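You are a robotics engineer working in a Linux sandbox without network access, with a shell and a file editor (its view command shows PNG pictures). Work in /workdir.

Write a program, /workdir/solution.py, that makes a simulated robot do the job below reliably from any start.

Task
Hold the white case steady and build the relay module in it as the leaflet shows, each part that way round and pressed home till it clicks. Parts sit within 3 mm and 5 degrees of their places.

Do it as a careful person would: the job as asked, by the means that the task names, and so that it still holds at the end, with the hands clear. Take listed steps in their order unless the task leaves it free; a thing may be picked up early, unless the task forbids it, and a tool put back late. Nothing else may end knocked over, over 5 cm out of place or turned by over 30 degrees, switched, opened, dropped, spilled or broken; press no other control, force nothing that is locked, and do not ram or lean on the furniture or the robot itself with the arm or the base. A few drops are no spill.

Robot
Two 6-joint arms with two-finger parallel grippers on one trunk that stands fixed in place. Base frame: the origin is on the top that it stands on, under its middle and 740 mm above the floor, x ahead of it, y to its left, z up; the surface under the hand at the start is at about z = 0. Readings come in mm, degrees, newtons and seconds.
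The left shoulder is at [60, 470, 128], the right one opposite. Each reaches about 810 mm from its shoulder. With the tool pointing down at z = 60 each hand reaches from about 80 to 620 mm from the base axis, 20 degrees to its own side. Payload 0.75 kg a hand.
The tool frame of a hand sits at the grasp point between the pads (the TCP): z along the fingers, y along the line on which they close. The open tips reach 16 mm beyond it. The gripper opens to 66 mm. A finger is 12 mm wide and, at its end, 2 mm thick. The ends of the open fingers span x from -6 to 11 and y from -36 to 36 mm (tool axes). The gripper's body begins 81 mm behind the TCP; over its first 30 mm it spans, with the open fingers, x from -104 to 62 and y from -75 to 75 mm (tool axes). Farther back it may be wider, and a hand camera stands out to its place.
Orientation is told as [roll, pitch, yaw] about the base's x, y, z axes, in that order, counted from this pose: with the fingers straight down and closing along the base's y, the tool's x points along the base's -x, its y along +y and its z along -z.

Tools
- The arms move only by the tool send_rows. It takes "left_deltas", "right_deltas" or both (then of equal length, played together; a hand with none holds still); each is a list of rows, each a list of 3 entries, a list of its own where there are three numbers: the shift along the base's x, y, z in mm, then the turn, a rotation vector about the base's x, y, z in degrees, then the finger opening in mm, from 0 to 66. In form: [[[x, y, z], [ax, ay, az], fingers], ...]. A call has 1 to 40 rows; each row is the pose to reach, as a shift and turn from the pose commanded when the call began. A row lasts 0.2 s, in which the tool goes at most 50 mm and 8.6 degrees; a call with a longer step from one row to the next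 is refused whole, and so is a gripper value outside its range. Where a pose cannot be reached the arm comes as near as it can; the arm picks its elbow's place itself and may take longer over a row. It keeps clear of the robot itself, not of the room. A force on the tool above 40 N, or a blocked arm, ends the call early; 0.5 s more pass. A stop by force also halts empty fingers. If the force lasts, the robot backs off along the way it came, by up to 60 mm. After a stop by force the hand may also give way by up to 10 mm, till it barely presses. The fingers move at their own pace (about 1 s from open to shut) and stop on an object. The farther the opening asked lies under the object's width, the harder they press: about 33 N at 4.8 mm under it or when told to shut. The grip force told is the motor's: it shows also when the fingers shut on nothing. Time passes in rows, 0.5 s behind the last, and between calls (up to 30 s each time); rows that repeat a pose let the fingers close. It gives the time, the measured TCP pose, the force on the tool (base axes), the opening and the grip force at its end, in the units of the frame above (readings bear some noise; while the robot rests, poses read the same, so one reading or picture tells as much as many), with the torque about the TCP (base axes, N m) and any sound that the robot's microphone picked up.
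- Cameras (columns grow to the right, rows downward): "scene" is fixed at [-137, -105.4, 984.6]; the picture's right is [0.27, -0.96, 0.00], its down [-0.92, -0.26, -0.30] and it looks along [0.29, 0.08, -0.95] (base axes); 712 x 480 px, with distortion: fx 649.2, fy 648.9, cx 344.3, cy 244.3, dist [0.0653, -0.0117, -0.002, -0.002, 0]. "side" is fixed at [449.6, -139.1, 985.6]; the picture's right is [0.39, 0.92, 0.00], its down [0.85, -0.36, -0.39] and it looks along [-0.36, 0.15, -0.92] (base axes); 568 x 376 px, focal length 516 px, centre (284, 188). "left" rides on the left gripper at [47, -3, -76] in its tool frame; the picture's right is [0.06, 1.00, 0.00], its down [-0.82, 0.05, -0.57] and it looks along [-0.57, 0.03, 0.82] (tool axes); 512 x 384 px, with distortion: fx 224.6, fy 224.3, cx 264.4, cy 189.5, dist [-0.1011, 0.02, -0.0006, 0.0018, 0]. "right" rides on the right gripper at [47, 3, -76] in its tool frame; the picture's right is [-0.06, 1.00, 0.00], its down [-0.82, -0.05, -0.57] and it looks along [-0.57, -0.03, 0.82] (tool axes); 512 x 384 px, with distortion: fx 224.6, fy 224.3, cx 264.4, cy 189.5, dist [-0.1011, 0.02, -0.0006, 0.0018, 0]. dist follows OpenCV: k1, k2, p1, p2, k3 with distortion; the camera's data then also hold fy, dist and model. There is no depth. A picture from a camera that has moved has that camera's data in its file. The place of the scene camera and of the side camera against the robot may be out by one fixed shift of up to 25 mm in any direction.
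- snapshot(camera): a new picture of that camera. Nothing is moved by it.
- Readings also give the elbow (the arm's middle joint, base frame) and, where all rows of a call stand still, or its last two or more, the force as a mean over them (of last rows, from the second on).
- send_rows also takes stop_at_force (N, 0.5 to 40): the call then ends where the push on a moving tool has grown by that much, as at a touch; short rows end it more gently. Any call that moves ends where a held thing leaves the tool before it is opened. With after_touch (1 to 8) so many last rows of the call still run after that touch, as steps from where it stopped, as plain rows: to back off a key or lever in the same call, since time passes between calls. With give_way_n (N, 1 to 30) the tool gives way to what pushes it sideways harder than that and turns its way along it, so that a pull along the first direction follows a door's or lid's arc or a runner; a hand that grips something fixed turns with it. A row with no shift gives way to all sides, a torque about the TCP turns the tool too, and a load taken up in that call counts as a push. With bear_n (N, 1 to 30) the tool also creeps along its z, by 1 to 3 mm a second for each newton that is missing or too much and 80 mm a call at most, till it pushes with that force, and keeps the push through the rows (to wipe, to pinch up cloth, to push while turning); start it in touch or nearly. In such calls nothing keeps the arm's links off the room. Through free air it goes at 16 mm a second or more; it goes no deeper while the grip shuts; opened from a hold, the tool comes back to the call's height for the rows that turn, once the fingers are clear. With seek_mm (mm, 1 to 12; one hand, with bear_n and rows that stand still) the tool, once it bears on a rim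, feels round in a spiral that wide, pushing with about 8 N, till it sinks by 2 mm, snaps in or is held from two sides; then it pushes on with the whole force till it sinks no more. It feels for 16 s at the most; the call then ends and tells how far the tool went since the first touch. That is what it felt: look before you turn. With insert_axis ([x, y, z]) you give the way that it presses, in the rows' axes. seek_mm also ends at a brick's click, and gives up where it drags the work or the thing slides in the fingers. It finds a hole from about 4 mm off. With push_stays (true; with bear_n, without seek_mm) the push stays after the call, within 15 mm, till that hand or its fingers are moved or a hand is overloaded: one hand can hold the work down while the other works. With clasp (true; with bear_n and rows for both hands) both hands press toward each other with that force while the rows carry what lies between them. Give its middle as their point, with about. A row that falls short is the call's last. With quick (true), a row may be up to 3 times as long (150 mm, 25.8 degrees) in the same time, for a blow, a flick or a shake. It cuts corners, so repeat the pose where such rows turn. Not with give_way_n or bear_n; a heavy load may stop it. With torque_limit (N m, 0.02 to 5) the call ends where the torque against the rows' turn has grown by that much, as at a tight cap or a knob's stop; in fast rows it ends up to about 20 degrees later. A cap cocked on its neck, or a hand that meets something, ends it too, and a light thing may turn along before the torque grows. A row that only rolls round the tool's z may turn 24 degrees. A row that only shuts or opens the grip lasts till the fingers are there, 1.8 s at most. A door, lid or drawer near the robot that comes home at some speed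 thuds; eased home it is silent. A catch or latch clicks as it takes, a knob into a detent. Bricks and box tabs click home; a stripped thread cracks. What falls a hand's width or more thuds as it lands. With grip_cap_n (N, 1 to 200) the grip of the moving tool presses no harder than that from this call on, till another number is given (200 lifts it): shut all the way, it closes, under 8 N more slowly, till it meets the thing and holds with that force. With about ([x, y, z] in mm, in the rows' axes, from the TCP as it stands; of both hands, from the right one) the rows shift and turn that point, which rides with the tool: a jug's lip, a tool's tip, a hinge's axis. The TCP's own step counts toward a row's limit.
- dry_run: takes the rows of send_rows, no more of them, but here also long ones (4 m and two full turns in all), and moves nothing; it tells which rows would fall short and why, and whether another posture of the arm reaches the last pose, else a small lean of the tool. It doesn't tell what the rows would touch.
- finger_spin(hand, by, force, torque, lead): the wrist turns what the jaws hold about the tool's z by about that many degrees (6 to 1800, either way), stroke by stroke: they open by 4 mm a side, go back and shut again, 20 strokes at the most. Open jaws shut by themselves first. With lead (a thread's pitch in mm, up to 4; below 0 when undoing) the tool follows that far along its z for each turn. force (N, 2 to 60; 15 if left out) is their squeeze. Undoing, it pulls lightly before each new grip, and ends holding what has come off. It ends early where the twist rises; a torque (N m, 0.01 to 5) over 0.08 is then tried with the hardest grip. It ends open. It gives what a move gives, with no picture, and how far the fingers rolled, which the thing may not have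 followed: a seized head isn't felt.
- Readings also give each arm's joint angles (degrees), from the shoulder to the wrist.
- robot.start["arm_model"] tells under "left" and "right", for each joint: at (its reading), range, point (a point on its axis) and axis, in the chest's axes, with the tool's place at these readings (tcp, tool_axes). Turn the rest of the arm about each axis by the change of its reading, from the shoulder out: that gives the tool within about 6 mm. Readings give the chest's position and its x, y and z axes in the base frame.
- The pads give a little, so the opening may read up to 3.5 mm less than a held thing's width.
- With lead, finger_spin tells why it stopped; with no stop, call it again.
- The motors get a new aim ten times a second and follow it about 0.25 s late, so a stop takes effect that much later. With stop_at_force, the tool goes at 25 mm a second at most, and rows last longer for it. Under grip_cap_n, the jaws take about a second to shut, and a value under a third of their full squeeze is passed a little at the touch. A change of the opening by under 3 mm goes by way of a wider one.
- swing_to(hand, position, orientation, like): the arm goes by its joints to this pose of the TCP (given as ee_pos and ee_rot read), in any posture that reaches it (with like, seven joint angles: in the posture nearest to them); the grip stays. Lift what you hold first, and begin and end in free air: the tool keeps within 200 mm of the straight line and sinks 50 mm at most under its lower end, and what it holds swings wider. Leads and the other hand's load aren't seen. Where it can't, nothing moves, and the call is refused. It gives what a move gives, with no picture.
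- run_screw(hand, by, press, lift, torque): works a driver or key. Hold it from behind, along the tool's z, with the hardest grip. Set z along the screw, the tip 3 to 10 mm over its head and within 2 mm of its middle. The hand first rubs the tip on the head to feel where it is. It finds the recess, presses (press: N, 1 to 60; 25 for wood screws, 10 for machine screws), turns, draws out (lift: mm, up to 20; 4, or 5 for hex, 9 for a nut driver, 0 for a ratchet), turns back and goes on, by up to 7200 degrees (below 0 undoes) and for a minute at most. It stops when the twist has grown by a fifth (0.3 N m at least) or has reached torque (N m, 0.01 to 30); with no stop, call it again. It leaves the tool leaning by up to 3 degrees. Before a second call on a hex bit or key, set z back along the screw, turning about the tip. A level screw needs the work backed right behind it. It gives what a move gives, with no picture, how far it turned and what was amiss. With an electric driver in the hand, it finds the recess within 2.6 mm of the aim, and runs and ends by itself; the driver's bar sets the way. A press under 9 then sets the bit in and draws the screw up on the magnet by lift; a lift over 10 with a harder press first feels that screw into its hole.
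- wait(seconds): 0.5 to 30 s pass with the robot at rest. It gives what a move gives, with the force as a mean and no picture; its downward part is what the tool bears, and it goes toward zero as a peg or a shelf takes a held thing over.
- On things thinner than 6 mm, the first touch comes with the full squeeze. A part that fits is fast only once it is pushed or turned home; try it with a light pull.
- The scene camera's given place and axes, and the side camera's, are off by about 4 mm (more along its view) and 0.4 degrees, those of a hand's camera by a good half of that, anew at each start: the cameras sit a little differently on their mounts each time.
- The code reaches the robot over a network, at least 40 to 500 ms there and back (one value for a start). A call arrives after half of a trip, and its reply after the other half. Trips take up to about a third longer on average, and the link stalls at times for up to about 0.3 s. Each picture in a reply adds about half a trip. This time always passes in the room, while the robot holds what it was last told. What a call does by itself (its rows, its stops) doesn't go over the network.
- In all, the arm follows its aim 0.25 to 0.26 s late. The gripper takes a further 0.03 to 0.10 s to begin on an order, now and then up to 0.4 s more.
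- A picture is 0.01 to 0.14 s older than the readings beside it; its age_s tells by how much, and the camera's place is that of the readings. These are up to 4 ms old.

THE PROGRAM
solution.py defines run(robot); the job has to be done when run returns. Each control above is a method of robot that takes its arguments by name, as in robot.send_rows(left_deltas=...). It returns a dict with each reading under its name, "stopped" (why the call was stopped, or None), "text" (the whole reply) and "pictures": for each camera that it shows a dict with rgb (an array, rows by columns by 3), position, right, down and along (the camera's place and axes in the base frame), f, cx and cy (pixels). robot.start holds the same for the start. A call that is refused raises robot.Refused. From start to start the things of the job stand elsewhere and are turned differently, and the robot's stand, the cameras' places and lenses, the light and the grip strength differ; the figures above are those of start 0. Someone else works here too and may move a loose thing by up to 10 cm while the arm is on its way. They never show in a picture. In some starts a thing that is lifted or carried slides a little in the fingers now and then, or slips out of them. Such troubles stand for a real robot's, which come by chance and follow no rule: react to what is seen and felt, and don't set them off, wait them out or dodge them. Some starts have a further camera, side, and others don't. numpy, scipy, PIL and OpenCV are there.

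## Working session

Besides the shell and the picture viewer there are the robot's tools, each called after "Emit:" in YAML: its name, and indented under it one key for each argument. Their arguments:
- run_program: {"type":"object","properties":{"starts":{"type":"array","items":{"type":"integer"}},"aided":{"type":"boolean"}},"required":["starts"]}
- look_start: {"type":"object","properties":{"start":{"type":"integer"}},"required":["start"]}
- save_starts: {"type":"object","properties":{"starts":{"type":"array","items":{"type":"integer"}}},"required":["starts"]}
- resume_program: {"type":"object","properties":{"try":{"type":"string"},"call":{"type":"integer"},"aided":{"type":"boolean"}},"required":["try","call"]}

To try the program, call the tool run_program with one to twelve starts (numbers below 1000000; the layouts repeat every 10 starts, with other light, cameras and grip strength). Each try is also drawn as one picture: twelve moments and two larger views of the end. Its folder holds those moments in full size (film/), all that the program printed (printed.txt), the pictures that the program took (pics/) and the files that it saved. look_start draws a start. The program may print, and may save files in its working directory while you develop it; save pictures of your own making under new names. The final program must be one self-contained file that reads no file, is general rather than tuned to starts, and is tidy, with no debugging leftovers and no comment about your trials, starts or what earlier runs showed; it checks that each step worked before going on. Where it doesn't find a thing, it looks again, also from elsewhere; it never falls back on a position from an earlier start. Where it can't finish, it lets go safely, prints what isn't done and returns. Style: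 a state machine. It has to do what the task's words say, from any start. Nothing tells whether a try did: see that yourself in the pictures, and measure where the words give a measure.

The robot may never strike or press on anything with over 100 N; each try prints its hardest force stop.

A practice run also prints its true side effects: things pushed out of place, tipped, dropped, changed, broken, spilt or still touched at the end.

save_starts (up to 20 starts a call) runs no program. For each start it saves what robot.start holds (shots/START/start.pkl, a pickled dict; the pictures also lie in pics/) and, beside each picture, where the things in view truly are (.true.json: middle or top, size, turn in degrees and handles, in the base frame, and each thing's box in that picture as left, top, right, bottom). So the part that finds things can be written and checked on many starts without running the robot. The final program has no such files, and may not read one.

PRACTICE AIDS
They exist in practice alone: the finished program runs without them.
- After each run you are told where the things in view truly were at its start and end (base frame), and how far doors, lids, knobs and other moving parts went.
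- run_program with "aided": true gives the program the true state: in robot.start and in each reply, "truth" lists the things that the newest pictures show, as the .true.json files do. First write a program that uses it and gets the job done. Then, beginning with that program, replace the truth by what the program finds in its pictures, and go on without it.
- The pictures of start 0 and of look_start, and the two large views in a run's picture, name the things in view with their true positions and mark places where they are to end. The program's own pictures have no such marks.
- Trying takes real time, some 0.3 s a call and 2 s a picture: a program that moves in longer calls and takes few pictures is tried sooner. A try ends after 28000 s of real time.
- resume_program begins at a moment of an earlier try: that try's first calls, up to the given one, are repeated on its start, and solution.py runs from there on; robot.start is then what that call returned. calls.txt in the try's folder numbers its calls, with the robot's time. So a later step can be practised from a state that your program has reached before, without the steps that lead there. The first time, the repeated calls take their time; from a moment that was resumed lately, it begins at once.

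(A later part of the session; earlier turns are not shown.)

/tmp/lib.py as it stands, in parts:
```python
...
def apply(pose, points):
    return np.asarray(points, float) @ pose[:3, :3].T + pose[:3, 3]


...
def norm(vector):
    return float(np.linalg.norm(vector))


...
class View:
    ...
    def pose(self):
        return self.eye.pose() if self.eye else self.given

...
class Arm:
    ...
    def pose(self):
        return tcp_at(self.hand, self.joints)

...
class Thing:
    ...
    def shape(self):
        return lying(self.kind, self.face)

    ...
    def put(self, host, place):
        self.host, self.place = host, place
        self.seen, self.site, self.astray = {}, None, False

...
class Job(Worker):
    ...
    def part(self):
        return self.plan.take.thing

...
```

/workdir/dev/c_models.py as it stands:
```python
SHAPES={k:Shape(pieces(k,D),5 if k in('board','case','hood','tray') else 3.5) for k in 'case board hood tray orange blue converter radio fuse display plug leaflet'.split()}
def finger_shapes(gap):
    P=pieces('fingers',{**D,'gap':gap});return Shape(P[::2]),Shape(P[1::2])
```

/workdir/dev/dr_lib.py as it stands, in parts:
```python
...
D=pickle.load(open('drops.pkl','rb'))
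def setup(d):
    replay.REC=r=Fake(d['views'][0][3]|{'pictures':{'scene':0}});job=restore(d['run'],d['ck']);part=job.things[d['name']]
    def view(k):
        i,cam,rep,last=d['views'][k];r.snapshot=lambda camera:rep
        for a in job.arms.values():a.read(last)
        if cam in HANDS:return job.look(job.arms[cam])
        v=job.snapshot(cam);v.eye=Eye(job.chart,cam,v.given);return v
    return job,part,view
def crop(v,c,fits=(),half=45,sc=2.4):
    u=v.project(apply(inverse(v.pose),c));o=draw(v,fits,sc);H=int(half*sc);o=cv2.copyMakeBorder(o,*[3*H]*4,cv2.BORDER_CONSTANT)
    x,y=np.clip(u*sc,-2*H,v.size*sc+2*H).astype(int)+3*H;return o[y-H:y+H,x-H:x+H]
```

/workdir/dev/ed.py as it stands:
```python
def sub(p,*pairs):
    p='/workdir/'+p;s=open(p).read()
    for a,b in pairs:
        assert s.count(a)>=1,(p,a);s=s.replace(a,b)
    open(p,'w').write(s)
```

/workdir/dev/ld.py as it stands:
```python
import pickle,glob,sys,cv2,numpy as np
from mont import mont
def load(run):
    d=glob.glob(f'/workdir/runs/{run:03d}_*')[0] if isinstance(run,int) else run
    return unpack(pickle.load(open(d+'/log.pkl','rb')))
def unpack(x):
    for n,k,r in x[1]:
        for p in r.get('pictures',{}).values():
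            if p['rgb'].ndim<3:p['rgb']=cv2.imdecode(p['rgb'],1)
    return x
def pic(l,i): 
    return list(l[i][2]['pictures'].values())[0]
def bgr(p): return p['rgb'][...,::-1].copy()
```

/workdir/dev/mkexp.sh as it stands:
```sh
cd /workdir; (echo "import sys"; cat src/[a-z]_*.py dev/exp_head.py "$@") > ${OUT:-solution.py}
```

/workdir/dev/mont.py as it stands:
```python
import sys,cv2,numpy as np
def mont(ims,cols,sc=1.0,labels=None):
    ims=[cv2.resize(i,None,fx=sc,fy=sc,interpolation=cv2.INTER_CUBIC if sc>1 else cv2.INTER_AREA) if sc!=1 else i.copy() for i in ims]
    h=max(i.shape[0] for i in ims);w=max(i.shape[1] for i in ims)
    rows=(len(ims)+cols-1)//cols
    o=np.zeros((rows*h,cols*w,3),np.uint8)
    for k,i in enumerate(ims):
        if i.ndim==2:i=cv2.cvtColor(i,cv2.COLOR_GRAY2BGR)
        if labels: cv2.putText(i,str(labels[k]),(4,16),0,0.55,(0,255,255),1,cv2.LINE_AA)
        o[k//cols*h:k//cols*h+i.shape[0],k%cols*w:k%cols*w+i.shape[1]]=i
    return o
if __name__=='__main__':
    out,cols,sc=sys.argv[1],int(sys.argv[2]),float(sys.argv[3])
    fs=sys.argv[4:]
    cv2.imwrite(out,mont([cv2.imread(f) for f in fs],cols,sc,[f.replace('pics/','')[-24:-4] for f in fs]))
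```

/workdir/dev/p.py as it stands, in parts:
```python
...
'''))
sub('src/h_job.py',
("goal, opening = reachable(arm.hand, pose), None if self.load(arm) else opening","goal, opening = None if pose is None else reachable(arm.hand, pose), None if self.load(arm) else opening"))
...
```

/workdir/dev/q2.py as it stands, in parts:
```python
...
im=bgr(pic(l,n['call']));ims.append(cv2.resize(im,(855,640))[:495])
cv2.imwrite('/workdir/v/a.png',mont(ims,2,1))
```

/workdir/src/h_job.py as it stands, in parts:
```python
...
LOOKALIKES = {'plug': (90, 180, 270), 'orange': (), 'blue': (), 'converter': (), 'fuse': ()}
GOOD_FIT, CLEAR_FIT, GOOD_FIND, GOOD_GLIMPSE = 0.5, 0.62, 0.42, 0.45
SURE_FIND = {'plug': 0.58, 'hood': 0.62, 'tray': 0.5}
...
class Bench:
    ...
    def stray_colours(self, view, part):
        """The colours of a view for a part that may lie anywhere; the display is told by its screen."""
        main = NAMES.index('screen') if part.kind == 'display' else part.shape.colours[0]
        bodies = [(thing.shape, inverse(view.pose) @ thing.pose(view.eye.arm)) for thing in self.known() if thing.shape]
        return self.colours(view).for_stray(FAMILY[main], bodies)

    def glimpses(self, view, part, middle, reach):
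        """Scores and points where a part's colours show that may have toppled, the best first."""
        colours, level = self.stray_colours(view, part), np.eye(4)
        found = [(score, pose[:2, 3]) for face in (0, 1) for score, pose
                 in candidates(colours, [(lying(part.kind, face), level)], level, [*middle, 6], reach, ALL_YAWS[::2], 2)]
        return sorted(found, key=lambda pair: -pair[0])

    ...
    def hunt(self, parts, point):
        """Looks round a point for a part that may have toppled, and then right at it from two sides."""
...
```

```bash
cd /workdir; cat src/j_work.py src/d_wsearch.py
```

```text
# ----------------------------------------------------------------------------
# The handwork: taking hold, lining up, pressing home and letting go.
# ----------------------------------------------------------------------------

SEEK_PUSH = 16


def squared(place, planned):
    """A place in the hand, as the pads correct it: centred between them, and flat on both."""
    x, _, z, _, pitch, _ = to_twist(inverse(PAD) @ place @ inverse(planned) @ PAD)
    return PAD @ shift(x, 0, z) @ turn(y=pitch) @ inverse(PAD) @ planned


class Worker(Planner):
    def sight(self, arm, thing, grasp):
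        """Looks at a thing that the hand is about to grasp, and makes sure that it still lies there."""
        root, planned = thing.root(), thing.pose()
        self.go(arm, viewpoint(planned @ grasp))
        self.spot(self.look(arm), root)
        if norm(step_between(planned, thing.pose())) > 15:
            raise Moved(root)

    def grasp(self, option):
        """Shuts the fingers on a thing, by sight."""
        arm, thing, grip, grasp = self.arms[option.hand], option.thing, option.grip, option.grasp
        self.latest = option
        self.sight(arm, thing, grasp)
        height = thing.shape.high[2] - grip.tips_z + 7
        arm.slide(above(thing.pose(arm) @ grasp, height), grip.opening)
        for _ in range(3):
            view, expected = self.look(arm), thing.pose(arm)
            self.track(view, thing.root(), NEAR, CLEAR_FIT)
            if thing.host:
                self.track(view, thing, STEADY)
            arm.settle(above(thing.pose(arm) @ grasp, height), 1.5, tries=2)
            if norm(step_between(expected, thing.pose(arm))[:3]) < 5:
                break
        arm.slide(above(thing.pose(arm) @ grasp, 1.0), speed=8)
        arm.settle(thing.pose(arm) @ grasp, 0.8, tries=3)
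        arm.check(arm.grip(0))
        if not grip.is_met_by(arm.gap):
            self.let_go(arm, grip)
            raise Missing(thing)

    def let_go(self, arm, grip):
        arm.relax()
        arm.grip(grip.opening)
        arm.rise(STANDOFF)

    def hold_case(self, hold):
        self.grasp(hold)
        self.hold = hold

    def free_case(self):
        hold, self.hold = self.hold, None
        if hold:
            self.let_go(self.arms[hold.hand], hold.grip)

    def draw(self, hold, place):
        """Draws a thing that the fingers hold over the table, and lets go of it."""
        arm, thing = self.arms[hold.hand], hold.thing
        grasp = inverse(thing.pose()) @ arm.pose
        goal = place @ grasp
        arm.slide(goal, speed=4, free=False)
        for _ in range(3):
            lag = step_between(arm.pose, goal) * [1, 1, 0, 0, 0, 1]
            arm.aim_at(stepped(arm.aim, 0.7 * lag), speed=3, rest=1, free=False)
        reached = arm.pose @ inverse(grasp)
        thing.put(None, upright(*reached[:2, 3], 0, yaw_of(reached)))
        self.let_go(arm, hold.grip)
        self.spot(self.look(arm), thing)

    def pick(self, take):
        arm, part = self.arms[take.hand], take.thing
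        self.grasp(take)
        part.put(arm, squared(inverse(arm.pose) @ part.pose(arm), inverse(take.grasp)))
        arm.slide(above(arm.pose, 12), speed=5)
        self.leave(arm, STANDOFF - 12)
        self.watch(self.look(arm), part, JUST_TAKEN)

    def lay(self, part, host, place):
        """Sets a held part down, on the table or on another thing."""
        arm = part.host

        def goal(height):
            return above((host.pose(arm) if host else np.eye(4)) @ place @ inverse(part.place), height)

        self.go(arm, goal(STANDOFF))
        view = self.look(arm)
        self.watch(view, part)
        if host:
            self.spot(view, host.root())
        arm.slide(goal(7))
        arm.settle(goal(6), 1.5, tries=2)
        arm.slide(goal(-2), speed=3, free=False)
        part.put(host, place)
        part.floor = 0.0
        self.let_go(arm, part.grip())

    def aligned(self, step, part, gap):
        """The tool's pose with the held part so far short of its home."""
        return above(self.case.pose(part.host), -0.6 * step.is_sideways) @ step.short_of_home(gap) @ inverse(part.place)

    def offset(self, step, part):
        """Where the held part is from its home: along the way in, across it, and turned."""
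        error = step_between(step.home, inverse(self.case.pose(part.host)) @ part.pose())
        along = error[:3] @ step.axis
        return -along, error[:3] - along * step.axis, error[3:]

    def push_axis(self, step):
        return self.case.pose(self.arms[step.hand])[:3, :3] @ step.axis

    def preview(self, step, grasp):
        """Sights the case with the empty hand, from where it will hold a part that hides it."""
        arm, before = self.arms[step.hand], step.short_of_home(step.depth + 3) @ grasp
        self.go(arm, above(self.case.pose() @ before, 40))
        self.spot(self.look(arm), self.case)
        arm.slide(above(self.case.pose(arm) @ before, 12))
        self.track(self.look(arm), self.case, NEAR)

    def keep_in_sight(self, step, part):
        """Follows the held part, and the case as far as the part leaves it in sight."""
        view = self.look(part.host)
        self.watch(view, part)
        if not step.hides_case:
            return self.track(view, self.case, STEADY)
        found = self.measure(view, self.case, STEADY)
        if found.count > 60 and found.support > GOOD_FIT:
            self.note(view, self.case, found, charted=False)

    def line_up(self, step, part):
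        arm = part.host
        self.go(arm, above(self.aligned(step, part, step.depth + 8), 35))
        view, held = self.look(arm), part.place
        self.watch(view, part, enough=0.72)
        if norm(step_between(held, part.place)) > 8:
            raise Trouble(f'the {part.name} has slid in the fingers')
        if not step.hides_case:
            self.spot(view, self.case)
        self.close_in(step, part, 10)

    def close_in(self, step, part, speed):
        """Brings a held part to just before the rim of its place, by sight."""
        arm = part.host
        arm.slide(self.aligned(step, part, step.depth + 8), speed=speed)
        for tolerance in (0.7, 0.7, 0.7, 0.9, 0.9, 1.2, 1.2, 1.6):
            self.keep_in_sight(step, part)
            gap, across, turned = self.offset(step, part)
            if gap < step.depth + 4.5 and norm(across) < tolerance and norm(turned) < 1.5 * tolerance:
                return
            arm.settle(self.aligned(step, part, step.depth + 3), 0.5, self.push_axis(step), tries=3)
        raise Trouble(f'the {part.name} would not line up')

    def press_down(self, step, part, has_clicked):
        """Presses a part that is lined up; where it sits on a rim, the hand feels round for the way in."""
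        arm, axis, is_out = part.host, self.push_axis(step), self.offset(step, part)[0] > 3
        with suppress(Blocked):
            if is_out:
                arm.slide(self.aligned(step, part, 1.0), speed=3, free=False)
            for push in DOWN_PUSHES:
                if has_clicked() or (push > DOWN_PUSHES[0] and self.offset(step, part)[0] > step.depth - 2):
                    break
                aim = arm.aim_to_push(self.aligned(step, part, 0), push * axis)
                arm.check(arm.aim_at(aim, speed=4, rest=1, free=False))
        if is_out and not has_clicked():
            arm.play([arm.aim] * 3, free=False, bear_n=SEEK_PUSH, seek_mm=4, insert_axis=axis.tolist())

    def enter(self, step, part):
        """Sets a plug's nose into its header; where it comes in too high or too low, draws it back and aims again."""
        for again in range(3):
            if again:
                self.close_in(step, part, 4)
            part.host.slide(self.aligned(step, part, 5.0), speed=3, free=False)
            self.keep_in_sight(step, part)
            gap, across, _ = self.offset(step, part)
            if gap < 5.5 or abs(across[2] + 0.4) < 1.6:
                break

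    def press_sideways(self, step, part, has_clicked):
        """Pushes a plug in, ever harder, while the other hand pushes back as hard."""
        arm, holder = part.host, self.holder
        if self.offset(step, part)[0] > 6:
            self.enter(step, part)
        stand, first = holder.joints, self.case.pose(arm)
        for push in PLUG_PUSHES:
            gap, across, turned = self.offset(step, part)
            is_off = norm(across) > 4 or norm(turned) > 6 or (gap > 5.5 and abs(across[2] + 0.3) > 2.5)
            if has_clicked() or is_off or norm(step_between(first, self.case.pose(arm))) > 18:
                break
            force = push * self.push_axis(step)
            self.link.ramp({arm: arm.aim_to_push(self.aligned(step, part, max(gap - 2, 0)), force + 0.7 * DOWN),
                            holder: holder.aim_to_stand(stand, -force, part.pose()[:3, 3])}, rest=2)
            self.keep_in_sight(step, part)
        self.link.ramp({arm: arm.aim_to_stand(arm.joints), holder: holder.aim_to_stand(holder.joints)}, speed=8)
        self.keep_in_sight(step, part)

    def looks_seated(self, arm, step, part):
        """Looks whether a part that was let go sits in its place."""
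        view = self.look(arm)
        self.track(view, self.case, NEAR)
        found = self.measure(view, part, CLOSE)
        error = step_between(self.case.pose(arm) @ step.home, found.seen)
        return found.support < GOOD_FIT or (norm(error[:3]) < 3 and norm(error[3:]) < 5)

    def is_near_home(self, step, part, margin):
        if self.case.place is None or part.kind != step.kind or part.face:
            return False
        gap, across, _ = self.offset(step, part)
        return -margin < gap < step.depth + margin / 2 and norm(across) < margin

    def draw_out(self, step, part):
        """Draws a part back along its way in; one that sticks fast is left where it is."""
        arm, axis = part.host, (part.pose() @ inverse(step.home))[:3, :3] @ step.axis
        goal = shift(*axis * (self.offset(step, part)[0] - step.depth - 14)) @ arm.pose
        with suppress(Blocked):
            arm.slide(goal, speed=4, free=False)
            arm.settle(goal, 2.0, tries=3)
        with suppress(Missing):
            self.keep_in_sight(step, part)
        gap = self.offset(step, part)[0]
        if gap < min(step.depth - 2, 5) and self.is_near_home(step, part, 4):
            part.put(self.case, step.short_of_home(max(gap, 0)))

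    def retreat(self, arm, step):
        """Takes a hand away from whatever it touches."""
        arm.relax()
        if self.load(arm) and self.is_near_home(step, self.load(arm), 25):
            self.draw_out(step, self.load(arm))
        if not self.load(arm):
            arm.relax()
            arm.grip(min(arm.gap + 14, OPEN))
        self.leave(arm, min(STANDOFF, 130 - arm.pose[2, 3]))
# ----------------------------------------------------------------------------
# Searching: a model's colours are tried all over the table.
# ----------------------------------------------------------------------------

FAMILIES = (('table',), ('white', 'fins', 'hood', 'silver', 'label', 'screen'), ('socket', 'tray', 'black'),
            ('pcb', 'header', 'plug'), ('band', 'blue'), ('key', 'red'), ('orange',), ('yellow',))
FAMILY = np.array([next((k for k, names in enumerate(FAMILIES) if name in names), -1) for name in NAMES])


def soft(value, limit, width):
    return 0.5 + 0.5 * np.tanh((value - limit) / width)


class Colours:
    """How much each pixel of a view looks like each family of colours."""

    def __init__(self, view, covers, balls):
        self.view = view
        logs = np.log(cv2.GaussianBlur(view.rgb, (0, 0), 0.8) + 8)
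        red, green = logs[..., 0] - logs[..., 2], logs[..., 1] - logs[..., 2]
        table = (red > -0.7) & (red < -0.14) & (green > -0.33) & (green < -0.02) & (logs[..., 2] > 4.4)
        if table.mean() > 0.02:
            logs += np.log(PALETTE[0] + 8) - np.median(logs[table], axis=0)
        light = logs.mean(axis=2) - np.log(PALETTE[0] + 8).mean()
        warmth, verdure = logs[..., 0] - logs[..., 2], logs[..., 1] - logs[..., ::2].mean(axis=2)
        warm, blue = soft(warmth, 0.3, 0.15), soft(-warmth, 0.68, 0.14)
        green = soft(verdure, 0.2, 0.07) * (1 - warm)
        plain = (1 - warm) * (1 - blue) * (1 - green)
        dark, lit, cool = soft(-light, 0.45, 0.15), soft(light, -0.9, 0.15), soft(-warmth, 0.235, 0.05)
        yellow, red = soft(verdure / np.maximum(warmth, 0.3), 0.26, 0.08), soft(-verdure, 0.09, 0.06)
        bluish = soft(-warmth, 0.235 + 0.25 * np.clip(light, -0.4, 0), 0.05)
        self.maps = np.stack([plain * lit * bluish, plain * lit * (1 - cool), plain * dark, green, blue,
                              warm * red, warm * (1 - red) * (1 - yellow), warm * yellow], axis=2)
        self.maps[..., 5] = cv2.dilate(self.maps[..., 5], np.ones((5, 5), np.uint8))
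        glare = cv2.dilate(soft(view.smooth.min(axis=2), 240, 8), np.ones((5, 5), np.uint8))
        self.maps = np.maximum(self.maps, 0.5 * glare[..., None])
        self.maps[self.covered(view.fingers + covers, balls)] = -1

    def for_stray(self, family, bodies):
        """A copy in which a part of one family may lie on any other colour; known bodies of that family are hidden."""
        other = copy.copy(self)
        other.maps = np.dstack([1 - self.maps[..., family], self.maps[..., 1:]])
        other.maps[(self.maps[..., 0] < 0) | self.covered(bodies, [], family)] = -1
        return other

    def covered(self, bodies, balls, family=None):
        view = self.view
        columns, rows = np.meshgrid(*[np.arange(2, side, 4.0) for side in view.size])
        pixels = (np.c_[columns.ravel(), rows.ravel()] - view.centre) / view.focal
        flat = cv2.undistortPoints(pixels[:, None], np.eye(3), view.dist)[:, 0]
        depth, colour, _ = cast(bodies, np.zeros(3), unit(np.c_[flat, np.ones(len(flat))]))
        hit = np.isfinite(depth) if family is None else FAMILY[colour] == family
        hit = cv2.dilate(hit.reshape(rows.shape).astype(np.uint8), np.ones((3, 3), np.uint8))
        hidden = cv2.resize(hit, tuple(view.size), interpolation=cv2.INTER_NEAREST)
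        for ball in balls:
            centre = apply(inverse(view.pose), ball[:3])
            if centre[2] > max(60, 0.6 * norm(centre[:2])):
                radius = int((ball[3] + 8) * view.focal[0] / centre[2])
                cv2.circle(hidden, tuple(int(value) for value in view.project(centre)), radius, 1, -1)
        hidden = hidden > 0
        hidden[[0, -1]] = hidden[:, [0, -1]] = True
        return hidden

    def scores(self, pattern, pose, shifts=np.zeros((1, 3)), doubt=0.07):
        """How well a pattern matches, and how much of it is in sight, for each shift of a pose in the camera's frame.

        doubt: what the hidden parts cost.
        """
        points, family, parts, shares = pattern
        spots = self.view.project(apply(pose, points) + shifts[:, None])
        spots = np.clip(spots + 0.5, 0, self.view.size - 1).astype(np.int32)
        values = self.maps[spots[..., 1], spots[..., 0], family]
        in_sight = (values >= 0).astype(np.float32) @ parts
        matches, weights = np.maximum(values, 0) @ parts / (in_sight + 1e-6), in_sight * shares
        share, evidence = weights.sum(axis=1), (np.log(matches + 0.04) * weights).sum(axis=1)
        return np.exp((evidence - 0.07 - (doubt - 0.07) * (1 - share)) / (share + 0.06)), share


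def pattern_of(group, eye, floor, count):
    """Points of a group, and of the table round its foot, as seen from eye.

    They fall into parts by colour and by side, and every part has to match.
    """
    outline = np.concatenate([apply(place, shape.points) for shape, place in group])
    feet = eye[:2] + (outline[:, :2] - eye[:2]) * (eye[2] - floor) / np.maximum(eye[2] - outline[:, 2:], 60)
    low, high = np.maximum(feet.min(axis=0), -240), np.minimum(feet.max(axis=0), 240)
    spacing = np.sqrt(np.prod(np.maximum(high - low, 10)) / (8 * count))
    rim = int(np.clip(9 / spacing, 2, 9))
    xs, ys = np.meshgrid(*[np.arange(a - rim * spacing, b + rim * spacing, spacing) for a, b in zip(low, high)])
    ground = np.c_[xs.ravel(), ys.ravel(), np.full(xs.size, floor)]
    rays = unit(ground - eye)
    depth, colour, _ = cast(group, eye, rays)
    hit = np.isfinite(depth)
    points = np.where(hit[:, None], eye + rays * np.minimum(depth, 1e5)[:, None], ground)
    near = cv2.dilate(hit.reshape(xs.shape).astype(np.uint8), np.ones((2 * rim + 1,) * 2, np.uint8)).ravel() > 0
    near &= cKDTree(outline[outline[:, 2] < floor + 16]).query(points)[0] < np.where(hit, 80, 45)
    family, part = FAMILY[colour], 4 * FAMILY[colour]
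    near &= family >= 0
    for large in np.flatnonzero(np.bincount(family[near], minlength=1) > 0.15 * near.sum()):
        own = points[near & (family == large), :2]
        x, y = ((points[:, :2] - own.mean(axis=0)) / (own.std(axis=0) + 1)).T
        part += (family == large) * (2 * (x > y) + (x > -y))
    kinds = np.unique(part[near])
    members = [np.flatnonzero(near & (part == kind)) for kind in kinds]
    roots = np.sqrt(np.bincount(family[near]))
    shares = np.maximum(roots / roots.sum(), np.minimum(0.05 * roots, 0.13))[kinds // 4]
    shares /= np.bincount(kinds // 4)[kinds // 4]
    shares /= shares.sum()
    random = np.random.default_rng(2)
    picks = [random.permutation(chosen)[:int(np.ceil(count * share))] for chosen, share in zip(members, shares)]
    parts = np.repeat(np.eye(len(picks), dtype=np.float32), [len(chosen) for chosen in picks], axis=0)
    picks = np.concatenate(picks)
    return points[picks], family[picks], parts / parts.sum(axis=0), shares


def grid_of(middle, reach, spacing):
    ticks = [np.arange(-(side // spacing), side // spacing + 1) * spacing for side in np.broadcast_to(reach, 2)]
    return np.array([[x, y, 0] for x in ticks[0] for y in ticks[1]]) + np.r_[middle, 0][:3]


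def candidates(colours, group, base, middle, reach, yaws, count):
    """Likely poses of a group that lies like base, anywhere within reach of the middle."""
    view, camera, eye = colours.view, inverse(colours.view.pose), colours.view.pose[:3, 3]
    size = norm(group[0][0].high[:2] - group[0][0].low[:2])
    spacing = np.clip(size / 14, 4, 12)
    group = [(shape, base @ place) for shape, place in group]

    def seen_at(spot, yaw, points):
        return pattern_of(group, apply(inverse(upright(*spot, yaw)), eye), 0, points)

    def swept(pattern, spots, yaw):
        return colours.scores(pattern, camera @ turn(z=yaw), spots @ camera[:3, :3].T, 0.6 if size < 80 else 0.4)[0]

    spots = grid_of(middle, reach, spacing)
    spots = spots[view.inside(view.project(apply(camera, spots)), -60)]
    if not len(spots):
        return []
    scores = np.array([swept(seen_at(spots.mean(axis=0), yaw, 80), spots, yaw) for yaw in yaws])
    found = []
    for _ in range(count):
        row, column = np.unravel_index(scores.argmax(), scores.shape)
        spot, yaw = spots[column], yaws[row]
        is_alike = (np.abs(wrapped(2 * (yaws - yaw))) < 50) | (size < 80)
        scores[np.ix_(is_alike, np.linalg.norm(spots - spot, axis=1) < max(size / 6, 18))] = 0
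        for fineness in (2, 5):
            pattern, near = seen_at(spot, yaw, 240), grid_of(spot, 4.1 * spacing / fineness, spacing / fineness)
            turns = yaw + np.arange(-3, 4) * 8 / fineness
            local = np.array([swept(pattern, near, turned) for turned in turns])
            row, column = np.unravel_index(local.argmax(), local.shape)
            spot, yaw = near[column], turns[row]
        found.append((float(local.max()), upright(*spot, yaw) @ base))
    return sorted(found, key=lambda pair: -pair[0])
```

```bash
cd /workdir; cat src/c_models.py dev/dr_lib.py dev/dr_t.py; cat dev/sh.py
```

```text
# ----------------------------------------------------------------------------
# The models. A thing's x is along the case, away from the red corner; its y
# points to the back; its z is up from its underside.
# ----------------------------------------------------------------------------

SIDES = (-1, 1)


def slab(half_x, half_y, z0, z1, colour):
    return box(-half_x, half_x, -half_y, half_y, z0, z1, colour)


def pocketed(x0, x1, half_y, z0, z1, floor, pockets, colour):
    """A block with pockets, each given by its middle's x, its half width and its half length."""
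    pieces = []
    for x, width, length in pockets:
        pieces += [box(x0, x - width, -half_y, half_y, z0, z1, colour),
                   box(x - width, x + width, -length, length, 0.1, floor, colour)]
        pieces += [box(x - width, x + width, side * length, side * half_y, z0, z1, colour) for side in SIDES]
        x0 = x + width
    return pieces + [box(x0, x1, -half_y, half_y, z0, z1, colour)]


def case_pieces():
    pieces = [slab(77, 42.5, 0, 2.5, 'white'), slab(70.2, 2.8, 2.5, 7.4, 'white'),
              prism([(-77, 42.5), (-77, 31.6), (-66.1, 42.5)], 2.5, 14, 'key')]
    for side in SIDES:
        pieces += [box(-80, 80, side * 42.5, side * 46, 0, 14, 'white'),
                   box(side * 77, side * 80, -42.5, 42.5, 0, 14, 'white'),
                   box(side * 80, side * 102, -12, 12, 0, 14, 'white'), dot(side * 91, 0, 2.9, 14, 'hole'),
                   box(-77.4, 77.4, side * 37.2, side * 42.5, 2.5, 7.4, 'white')]
    return pieces


def board_pieces():
    pieces = [prism([(-76.5, -42.5), (76.5, -42.5), (76.5, 42.5), (-64.5, 42.5), (-76.5, 30.5)], 0, 1.6, 'pcb')]
    pieces += pocketed(-72.2, -1.7, 16, 1.6, 10.2, 1.7, [(x, 4.5, 10.8) for x in (-63, -46, -29, -12)], 'socket')
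    pieces += pocketed(16.4, 71, 18, 1.6, 10.2, 1.7, [(27, 5.5, 13), (46, 2.6, 14.1), (63, 3.4, 8.1)], 'socket')
    pieces += [box(3.85, 7.95, -20, 20, 1.6, 31.7, 'fins')]
    pieces += [box(-1.05, 12.85, y - 0.6, y + 0.6, 1.6, 31.7, 'fins') for y in np.linspace(-19.4, 19.4, 8)]
    for x, side in itertools.product((-36, 36), SIDES):
        back, mouth = side * 34, side * 42.5
        pieces += [box(x - 12.9, x + 12.9, side * 28.6, back, 1.6, 20.5, 'header')]
        pieces += [box(x - 12.9, x + 12.9, back, mouth, *heights, 'header') for heights in ((1.6, 11.4), (18, 20.5))]
        pieces += [box(x + way * 10.2, x + way * 12.9, back, mouth, 11.4, 18, 'header') for way in SIDES]
    return pieces


def hood_pieces():
    return (pocketed(-76.3, 76.3, 27.8, 0, 48, 40, [(36.1, 16.4, 9.7)], 'hood')
            + [patch(-71.8, -55.9, -27.7, 27.7, 48, 'band')]
            + [patch(-46, -10, y - 0.95, y + 0.95, 48, 'ink') for y in range(0, 24, 4)])


def module_pieces(body, foot, colour, foot_colour='black'):
    """A part that stands on a foot."""
    return [slab(body[0], body[1], 7, body[2], colour), slab(*foot, 0, 7, foot_colour)]


def plug_pieces():
    poles = np.linspace(-7.7, 7.7, 4)
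    return ([box(-11, 11, -12.9, 4.8, 0, 12.8, 'plug'), box(-9.6, 9.6, 4.8, 12.9, 3, 9.8, 'plug')]
            + [dot(x, -6.3, 1.9, 12.8, 'screw') for x in poles]
            + [box(x - 1.6, x + 1.6, -12.95, -12.9, 3.5, 8, 'hole') for x in poles])


def finger_shapes(gap):
    """Both fingers' blades, and their roots, in the tool's frame."""
    tip = [(8.4, 0, 15.8), (-1.8, 0, 16.2), (-1.8, 0.9, 16.2), (8.4, 0.9, 15.8)]
    heel = [(21, 4, -52), (-25.4, 6.3, -52), (-15, 31.6, -52), (21.6, 31.6, -52)]
    root = [(-25, -50), (18, -40), (27, -48), (29, -60), (20, -80), (-25, -80)]
    inner, outer = ([(x, y, z) for x, z in root] for y in (6, 45))
    return [Shape([loft(*(np.add(rings, [0, gap / 2, 0]) * [1, side, 1]), 'finger') for side in SIDES])
            for rings in ([tip, heel], [inner, outer])]


SHEET = np.array([(-210, -96, 0), (210, -96, 0), (210, 45, 265), (-210, 45, 265)])
SHAPES = {
    'case': Shape(case_pieces()),
    'board': Shape(board_pieces()),
    'hood': Shape(hood_pieces()),
    'tray': Shape([box(-99.8, 100.6, -54.1, 58.1, 0, 11.6, 'tray')]),
    'leaflet': Shape([loft(SHEET, SHEET + [0, 2, 0], 'white')], 3.5),
    'orange': Shape(module_pieces((6.25, 14.4, 31.5), (4.1, 10.4), 'orange'), 3.5),
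    'blue': Shape(module_pieces((6.25, 14.4, 31.5), (4.1, 10.4), 'blue'), 3.5),
    'fuse': Shape(module_pieces((6, 11, 27.5), (3.2, 7.6), 'yellow', 'yellow'), 3.5),
    'converter': Shape(module_pieces((7.9, 15.9, 28.5), (5.5, 13), 'silver')
                       + [patch(-6, 6, -14, 14, 28.5, 'label')], 3.5),
    'radio': Shape(module_pieces((5.9, 15.8, 31.5), (2.2, 13.5), 'red', 'gold')
                   + [patch(-5.6, 5.6, -14.9, 4.8, 31.5, 'label'), dot(0, 10.3, 3, 32, 'gold')], 3.5),
    'display': Shape(module_pieces((25.4, 18.7, 19), (16, 9.5), 'black') + [patch(-21, 21, -3, 15, 19, 'screen')]
                     + [dot(x, -10.8, 3.5, 19.5, 'label') for x in (-14, 0, 14)], 3.5),
    'plug': Shape(plug_pieces(), 3.5),
}
# The ways in which a part can lie. A quarter turn about y takes the last to one of the four before it, and those
# to the first.
FACES = [np.eye(4)] + [turn(y=90) @ turn(z=yaw) for yaw in (0, 180, 90, -90)] + [turn(y=180) @ turn(z=90)]
QUARTER_TURN = turn(y=-90)


def resting(shape, attitude):
    """The pose that lays a shape, turned by right angles, down on the origin."""
    corners = apply(attitude, [shape.low, shape.high])
    return shift(*-corners.mean(axis=0)[:2], -corners[:, 2].min()) @ attitude


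@functools.cache
def lying(kind, face):
    """The shape of a part that lies on one of its faces."""
    return SHAPES[kind].moved(resting(SHAPES[kind], FACES[face])) if face else SHAPES.get(kind)
from replay import *
import replay
D=pickle.load(open('drops.pkl','rb'))
def setup(d):
    replay.REC=r=Fake(d['views'][0][3]|{'pictures':{'scene':0}});job=restore(d['run'],d['ck']);part=job.things[d['name']]
    def view(k):
        i,cam,rep,last=d['views'][k];r.snapshot=lambda camera:rep
        for a in job.arms.values():a.read(last)
        if cam in HANDS:return job.look(job.arms[cam])
        v=job.snapshot(cam);v.eye=Eye(job.chart,cam,v.given);return v
    return job,part,view
def crop(v,c,fits=(),half=45,sc=2.4):
    u=v.project(apply(inverse(v.pose),c));o=draw(v,fits,sc);H=int(half*sc);o=cv2.copyMakeBorder(o,*[3*H]*4,cv2.BORDER_CONSTANT)
    x,y=np.clip(u*sc,-2*H,v.size*sc+2*H).astype(int)+3*H;return o[y-H:y+H,x-H:x+H]
from dr_lib import *
import replay
replay.VERBOSE=0
ims=[];L=[]
for n in eval(sys.argv[1]):
    d=D[n];job,part,view=setup(d);pt=part.pose()[:2,3].copy();part.put(None,None);t0=time.time();out=[]
    for k in range(len(d['views'])):
        v=view(k);G=job.glimpses(v,part,*((pt,130) if v.eye.arm else TABLE))
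        out.append(v.eye.source[:2]+' '+' '.join(f"{s:.2f}{'*' if norm(p-d['centre'][:2])<25 else ''}" for s,p in G[:3]))
    print(n,d['name'][:7],d['tilt'],d['ft'][0],f'{time.time()-t0:.0f}s',' | '.join(out),flush=True)
"""python sh.py run call... : overlays of the fits made in those pictures"""
from ld import *
import os
def sh(run,calls,sc=1.5,cols=3,crop=None,lines=True,out='a',gamma=.75):
    d=sorted(glob.glob(f'/workdir/runs/{run}*'))[0];s,l=load(d);N=pickle.load(open(d+'/notes.pkl','rb'));ims=[]
    for c in calls:
        o=cv2.resize((255*(bgr(pic(l,c-1))/255)**gamma).astype(np.uint8),None,fx=sc,fy=sc,interpolation=cv2.INTER_CUBIC)
        for n in N:
            if n.get('call')==c-1 and lines:
                for p,q,w in zip(n['a'].astype(float),n['b'].astype(float),n['w']):cv2.line(o,tuple(np.round(((p+.5)*sc-.5)*16).astype(int)),tuple(np.round(((q+.5)*sc-.5)*16).astype(int)),(0,255,255) if w>.45 else (0,0,255),1,cv2.LINE_AA,4)
        if crop:o=o[int(crop[1]*sc):int(crop[3]*sc),int(crop[0]*sc):int(crop[2]*sc)]
        ims.append(o)
    cv2.imwrite(f'/workdir/v/{out}.png',mont(ims,cols,1,calls))
if __name__=='__main__':
    kw=dict(a.split('=') for a in sys.argv[2:] if '=' in a)
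    sh(sys.argv[1],[int(a) for a in sys.argv[2:] if '=' not in a],**{k:eval(v) for k,v in kw.items()})
```

```bash
cd /workdir; cp -r src old/src_11b; OUT=/tmp/lib.py sh dev/mkexp.sh; cd dev; cat replay.py | head -40; timeout 100 python -c "
from dr_lib import *
for n,d in enumerate(D):print(n,d['run'],d['name'],d['tilt'],d['ft'],d['centre'],[v[1] for v in d['views']])
"
```

```text
"""offline: job+view at a snapshot call of a run"""
import pickle,glob,json,time,sys
exec(open('/tmp/lib.py').read())
from mont import mont
from ld import load
class Fake:
    def __init__(s,start):s.start=start;s.Refused=Exception;s.log=[];s.notes=[];s.base=0;s.t0=time.time()
def logof(run):return load(sorted(glob.glob(f'/workdir/runs/{run}*'))[0])
def at(run,call,ck):
    global REC
    s,l=logof(run);REC=r=Fake(s);job=restore(*ck)
    for n,k,rep in l[:call]:
        if 'left_ee_pos' in rep:
            for a in job.arms.values():a.read(rep)
    if l[call-1][0]!='snapshot':return job,None
    r.snapshot=lambda camera:l[call-1][2]
    cam=l[call-1][1]['camera']
    if cam in HANDS:return job,job.look(job.arms[cam])
    v=job.snapshot(cam);v.eye=Eye(job.chart,cam,v.given);return job,v
def draw(view,fits,sc=1.5,gamma=.75):
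    o=cv2.resize((255*(view.rgb[...,::-1]/255)**gamma).astype(np.uint8),None,fx=sc,fy=sc,interpolation=cv2.INTER_CUBIC)
    for f in fits:
        e=f.edges
        if e is None:continue
        a=view.project(apply(f.pose,e.points-e.halves*.5));b=view.project(apply(f.pose,e.points+e.halves*.5))
        for p,q,w in zip(a,b,e.weight):cv2.line(o,tuple(np.round(((p+.5)*sc-.5)*16).astype(int)),tuple(np.round(((q+.5)*sc-.5)*16).astype(int)),(0,255,255) if w>.45 else (0,0,255),1,cv2.LINE_AA,4)
    return o
0 050_start10 radio 90 [0.0, 13.0] [68.0, -61.0, 7.0] ['scene', 'side', 'left', 'left']
1 050_start10 display 152 [12.0, 54.0] [184.0, -267.0, 33.0] ['scene', 'side', 'right', 'right']
2 050_start10 converter 90 [0.0, 16.0] [103.0, -42.0, 8.0] ['scene', 'side', 'right', 'right']
3 050_start10 orange relay 1 0 [0.0, 32.0] [206.0, -81.0, 16.0] ['scene', 'side', 'left', 'left']
4 050_start10 blue relay 1 180 [12.0, 44.0] [145.0, -151.0, 28.0] ['scene', 'side', 'right', 'right']
5 050_start10 fuse 0 [5.0, 33.0] [162.0, -245.0, 19.0] ['scene', 'side', 'right', 'right']
6 050_start10 plug 1 90 [0.0, 13.0] [88.0, -150.0, 7.0] ['scene', 'side', 'right', 'right']
7 050_start12 converter 0 [0.0, 29.0] [260.0, -131.0, 15.0] ['scene', 'side', 'right', 'right']
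8 050_start12 radio 90 [0.0, 13.0] [375.0, -161.0, 7.0] ['scene', 'side', 'right', 'right']
9 050_start12 blue relay 1 90 [12.0, 25.0] [276.0, -215.0, 18.0] ['scene', 'side', 'right', 'right']
10 050_start12 orange relay 2 90 [12.0, 25.0] [275.0, -267.0, 18.0] ['scene', 'side', 'right', 'right']
11 050_start12 fuse 90 [0.0, 22.0] [181.0, -143.0, 11.0] ['scene', 'side', 'right', 'right']
12 050_start12 display 0 [12.0, 32.0] [198.0, -293.0, 22.0] ['scene', 'side', 'right', 'right']
13 050_start12 plug 1 90 [0.0, 13.0] [26.0, -101.0, 7.0] ['scene', 'side', 'right', 'right']
14 050_start14 converter 90 [0.0, 16.0] [136.0, -132.0, 8.0] ['scene', 'side', 'right', 'right']
15 050_start14 orange relay 1 90 [0.0, 13.0] [91.0, -197.0, 6.0] ['scene', 'side', 'right', 'right']
16 050_start14 fuse 90 [12.0, 24.0] [185.0, -174.0, 18.0] ['scene', 'side', 'right', 'right']
17 050_start14 radio 90 [0.0, 13.0] [219.0, -91.0, 7.0] ['scene', 'side', 'left', 'left']
18 050_start14 display 0 [12.0, 32.0] [190.0, -281.0, 22.0] ['scene', 'side', 'right', 'right']
19 050_start15 converter 180 [0.0, 29.0] [211.0, -98.0, 15.0] ['scene', 'side', 'right', 'right']
20 050_start15 blue relay 1 90 [0.0, 13.0] [284.0, -78.0, 6.0] ['scene', 'side', 'right', 'right']
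21 050_start15 radio 90 [29.0, 42.0] [163.0, -33.0, 36.0] ['scene', 'side', 'left', 'left']
22 050_start15 fuse 0 [12.0, 40.0] [161.0, -144.0, 26.0] ['scene', 'side', 'right', 'right']
23 050_start15 display 0 [12.0, 32.0] [160.0, -198.0, 22.0] ['scene', 'side', 'right', 'right']
24 050_start15 orange relay 2 90 [12.0, 25.0] [196.0, -202.0, 18.0] ['scene', 'side', 'right', 'right']
25 050_start15 plug 1 90 [0.0, 13.0] [67.0, -67.0, 7.0] ['scene', 'side', 'left', 'left']
26 050_start18 radio 90 [0.0, 32.0] [268.0, -70.0, 16.0] ['scene', 'side', 'left', 'left']
27 050_start18 display 47 [7.0, 49.0] [239.0, -252.0, 28.0] ['scene', 'side', 'right', 'right']
28 050_start18 converter 180 [0.0, 29.0] [282.0, -136.0, 15.0] ['scene', 'side', 'right', 'right']
29 050_start18 orange relay 1 90 [0.0, 29.0] [100.0, -101.0, 15.0] ['scene', 'side', 'right', 'right']
30 050_start18 blue relay 1 90 [12.0, 25.0] [221.0, -199.0, 18.0] ['scene', 'side', 'right', 'right']
```

```bash
cd /workdir; cat dev/ed.py; python - <<'E'
import sys;sys.path.insert(0,'dev')
from ed import sub
sub('src/h_job.py',("""        colours, level = self.stray_colours(view, part), np.eye(4)
        found = [(score, pose[:2, 3]) for face in (0, 1) for score, pose
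""","""        colours, level, faces = self.stray_colours(view, part), np.eye(4), (0,) if part.kind == 'display' else (0, 1)
        found = [(score, pose[:2, 3]) for face in faces for score, pose
"""),("0.5, 0.62, 0.42, 0.45","0.5, 0.62, 0.42, 0.5"))
E
OUT=/tmp/lib.py sh dev/mkexp.sh; cd dev; cat > q.py <<'E'
from dr_lib import *
import replay
replay.VERBOSE=0
ims=[];L=[]
for n in eval(sys.argv[1]):
    d=D[n];job,part,view=setup(d);pt=part.pose()[:2,3].copy();part.put(None,None);t0=time.time()
    V=[view(2),view(3)]
    seq=[V[0],V[1],V[0]]
    job.look_at=lambda p,s:seq.pop(0)
    G=job.glimpses(V[0],part,pt,130)
    log=[]
    rl=job.rate_lying
    def r2(v,p,f,g):
        x=rl(v,p,f,g);log.append((v,x));return x
    job.rate_lying=r2
    job.hunt([part],pt)
    last=log[-20:]
    s=sorted([(round(a[1].quality+b[1].quality,2),a[1].face) for a,b in zip(last[::2],last[1::2])],reverse=True)
    u=[];[u.append(x) for x in s if x[1] not in [y[1] for y in u]]
    print(n,d['name'][:7],d['tilt'],d['ft'],f'{time.time()-t0:.0f}s',' '.join(f"{s:.2f}{'*' if norm(p-d['centre'][:2])<25 else ''}" for s,p in G[:3]),u[:3],None if part.place is None else (part.face,part.host and part.host.name,(apply(part.pose(),part.shape.middle)-d['centre']).round(0)),flush=True)
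E
(timeout 550 python q.py "range(0,31,2)" > /tmp/a.txt 2>&1 &  timeout 550 python q.py "range(1,31,2)" > /tmp/b.txt 2>&1; wait); sort -n /tmp/a.txt /tmp/b.txt
```

```text
def sub(p,*pairs):
    p='/workdir/'+p;s=open(p).read()
    for a,b in pairs:
        assert s.count(a)>=1,(p,a);s=s.replace(a,b)
    open(p,'w').write(s)
0 radio 90 [0.0, 13.0] 15s 0.56 0.54 0.49* [(np.float64(0.28), 4), (np.float64(0.28), 3), (np.float64(0.21), 0)] None
1 display 152 [12.0, 54.0] 13s 0.76 0.75 [(np.float64(0.97), 1), (np.float64(0.92), 2), (np.float64(0.65), 3)] (1, 'tray', array([ 15., 129.,  -9.]))
2 convert 90 [0.0, 16.0] 14s 0.91* 0.89* 0.72 [(np.float64(1.48), 2), (np.float64(1.48), 1), (np.float64(0.81), 4)] (2, None, array([-1.,  0., -0.]))
3 orange  0 [0.0, 32.0] 14s 0.82* 0.75* 0.52 [(np.float64(1.58), 0), (np.float64(0.86), 2), (np.float64(0.86), 1)] (0, None, array([-1., -1., -0.]))
4 blue re 180 [12.0, 44.0] 5s 0.40 0.36 0.20 [] None
5 fuse 0 [5.0, 33.0] 11s 0.76* 0.75* 0.68* [(np.float64(1.32), 0), (np.float64(0.98), 4), (np.float64(0.98), 3)] (0, 'tray', array([1., 1., 5.]))
6 plug 1 90 [0.0, 13.0] 6s 0.39 0.31 0.31* [] None
7 convert 0 [0.0, 29.0] 16s 0.84* 0.78* 0.59* [(np.float64(0.86), 0), (np.float64(0.62), 2), (np.float64(0.62), 1)] (0, None, array([-7.,  3., -1.]))
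8 radio 90 [0.0, 13.0] 16s 0.93* 0.78* 0.61 [(np.float64(1.4), 2), (np.float64(1.2), 1)] (2, None, array([-6.,  1., -1.]))
9 blue re 90 [12.0, 25.0] 17s 0.86* 0.84* 0.67* [(np.float64(1.25), 2), (np.float64(1.25), 1), (np.float64(0.73), 4)] (2, 'tray', array([-7.,  2.,  5.]))
10 orange  90 [12.0, 25.0] 14s 0.75* 0.72* 0.45 [(np.float64(0.96), 2), (np.float64(0.96), 1), (np.float64(0.88), 4)] (1, 'tray', array([-8.,  5.,  5.]))
11 fuse 90 [0.0, 22.0] 14s 0.66* 0.64* 0.63* [(np.float64(1.58), 4), (np.float64(1.58), 3), (np.float64(1.14), 0)] (4, None, array([-9.,  2., -0.]))
12 display 0 [12.0, 32.0] 13s 0.72 0.68 [(np.float64(0.68), 5), (np.float64(0.68), 2), (np.float64(0.61), 1)] None
13 plug 1 90 [0.0, 13.0] 15s 0.90* 0.84* 0.84* [(np.float64(1.64), 5), (np.float64(1.64), 0), (np.float64(1.14), 4)] (5, None, array([-7.,  2., -1.]))
14 convert 90 [0.0, 16.0] 16s 0.92* 0.77* 0.70 [(np.float64(1.23), 2), (np.float64(1.23), 1), (np.float64(0.42), 4)] (1, None, array([-6., -0., -0.]))
15 orange  90 [0.0, 13.0] 6s 0.37 0.30 0.18 [] None
16 fuse 90 [12.0, 24.0] 15s 0.73* 0.70* 0.53* [(np.float64(0.6), 2), (np.float64(0.6), 1)] None
17 radio 90 [0.0, 13.0] 16s 0.90* 0.80* 0.62 [(np.float64(1.16), 2), (np.float64(0.99), 1), (np.float64(0.66), 3)] (2, None, array([-5., -2., -1.]))
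18 display 0 [12.0, 32.0] 14s 0.76 0.76 [(np.float64(0.72), 5), (np.float64(0.64), 4), (np.float64(0.6), 1)] None
19 convert 180 [0.0, 29.0] 15s 0.83* 0.72* 0.66 [(np.float64(0.96), 5), (np.float64(0.9), 0), (np.float64(0.59), 1)] (5, None, array([ 5., -1., -1.]))
20 blue re 90 [0.0, 13.0] 17s 0.81* 0.73* 0.48 [(np.float64(1.29), 2), (np.float64(1.29), 1), (np.float64(0.62), 4)] (1, None, array([ 5., -0.,  0.]))
21 radio 90 [29.0, 42.0] 16s 0.82* 0.78* 0.50* [(np.float64(0.86), 1), (np.float64(0.85), 2), (np.float64(0.64), 4)] (1, None, array([ 12.,  -8., -30.]))
22 fuse 0 [12.0, 40.0] 13s 0.52 0.47* 0.47 [(np.float64(0.45), 4), (np.float64(0.45), 3), (np.float64(0.3), 5)] None
23 display 0 [12.0, 32.0] 15s 0.67 0.67* [(np.float64(0.69), 5), (np.float64(0.69), 3), (np.float64(0.62), 4)] None
24 orange  90 [12.0, 25.0] 17s 0.82* 0.79* 0.69* [(np.float64(1.16), 2), (np.float64(1.16), 1), (np.float64(0.76), 4)] (1, 'tray', array([5., 0., 7.]))
25 plug 1 90 [0.0, 13.0] 16s 0.90* 0.84* 0.60 [(np.float64(1.66), 5), (np.float64(1.66), 0), (np.float64(0.86), 2)] (5, None, array([ 5., -0., -1.]))
26 radio 90 [0.0, 32.0] 14s 0.88* 0.87* 0.68* [(np.float64(0.41), 4), (np.float64(0.39), 3), (np.float64(0.39), 2)] None
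27 display 47 [7.0, 49.0] 13s 0.79 0.70* [(np.float64(0.6), 3), (np.float64(0.54), 1), (np.float64(0.53), 0)] None
28 convert 180 [0.0, 29.0] 14s 0.71 0.65* 0.61* [(np.float64(0.7), 0), (np.float64(0.42), 4), (np.float64(0.42), 3)] None
29 orange  90 [0.0, 29.0] 13s 0.60* 0.49* 0.35 [(np.float64(1.53), 4), (np.float64(1.53), 3), (np.float64(1.27), 0)] (4, None, array([-9.,  1., -1.]))
30 blue re 90 [12.0, 25.0] 7s 0.42 0.40 0.34 [] None
```

```bash
cd /workdir/dev; cat > q.py <<'E'
from dr_lib import *
import replay
replay.VERBOSE=0
ims=[];L=[]
for n in eval(sys.argv[1]):
    d=D[n];job,part,view=setup(d);pt=part.pose()[:2,3].copy();part.put(None,None)
    for k in (0,2,3):
        v=view(k);ims.append(crop(v,d['centre'],half=75 if k else 40,sc=2 if k else 3.75));L.append(f'{n} {k}')
cv2.imwrite('/workdir/v/a.png',mont(ims,6,1,L))
E
timeout 200 python q.py "[12,18,23,1,27,13,25,6]"
```

```text
(no output)
```

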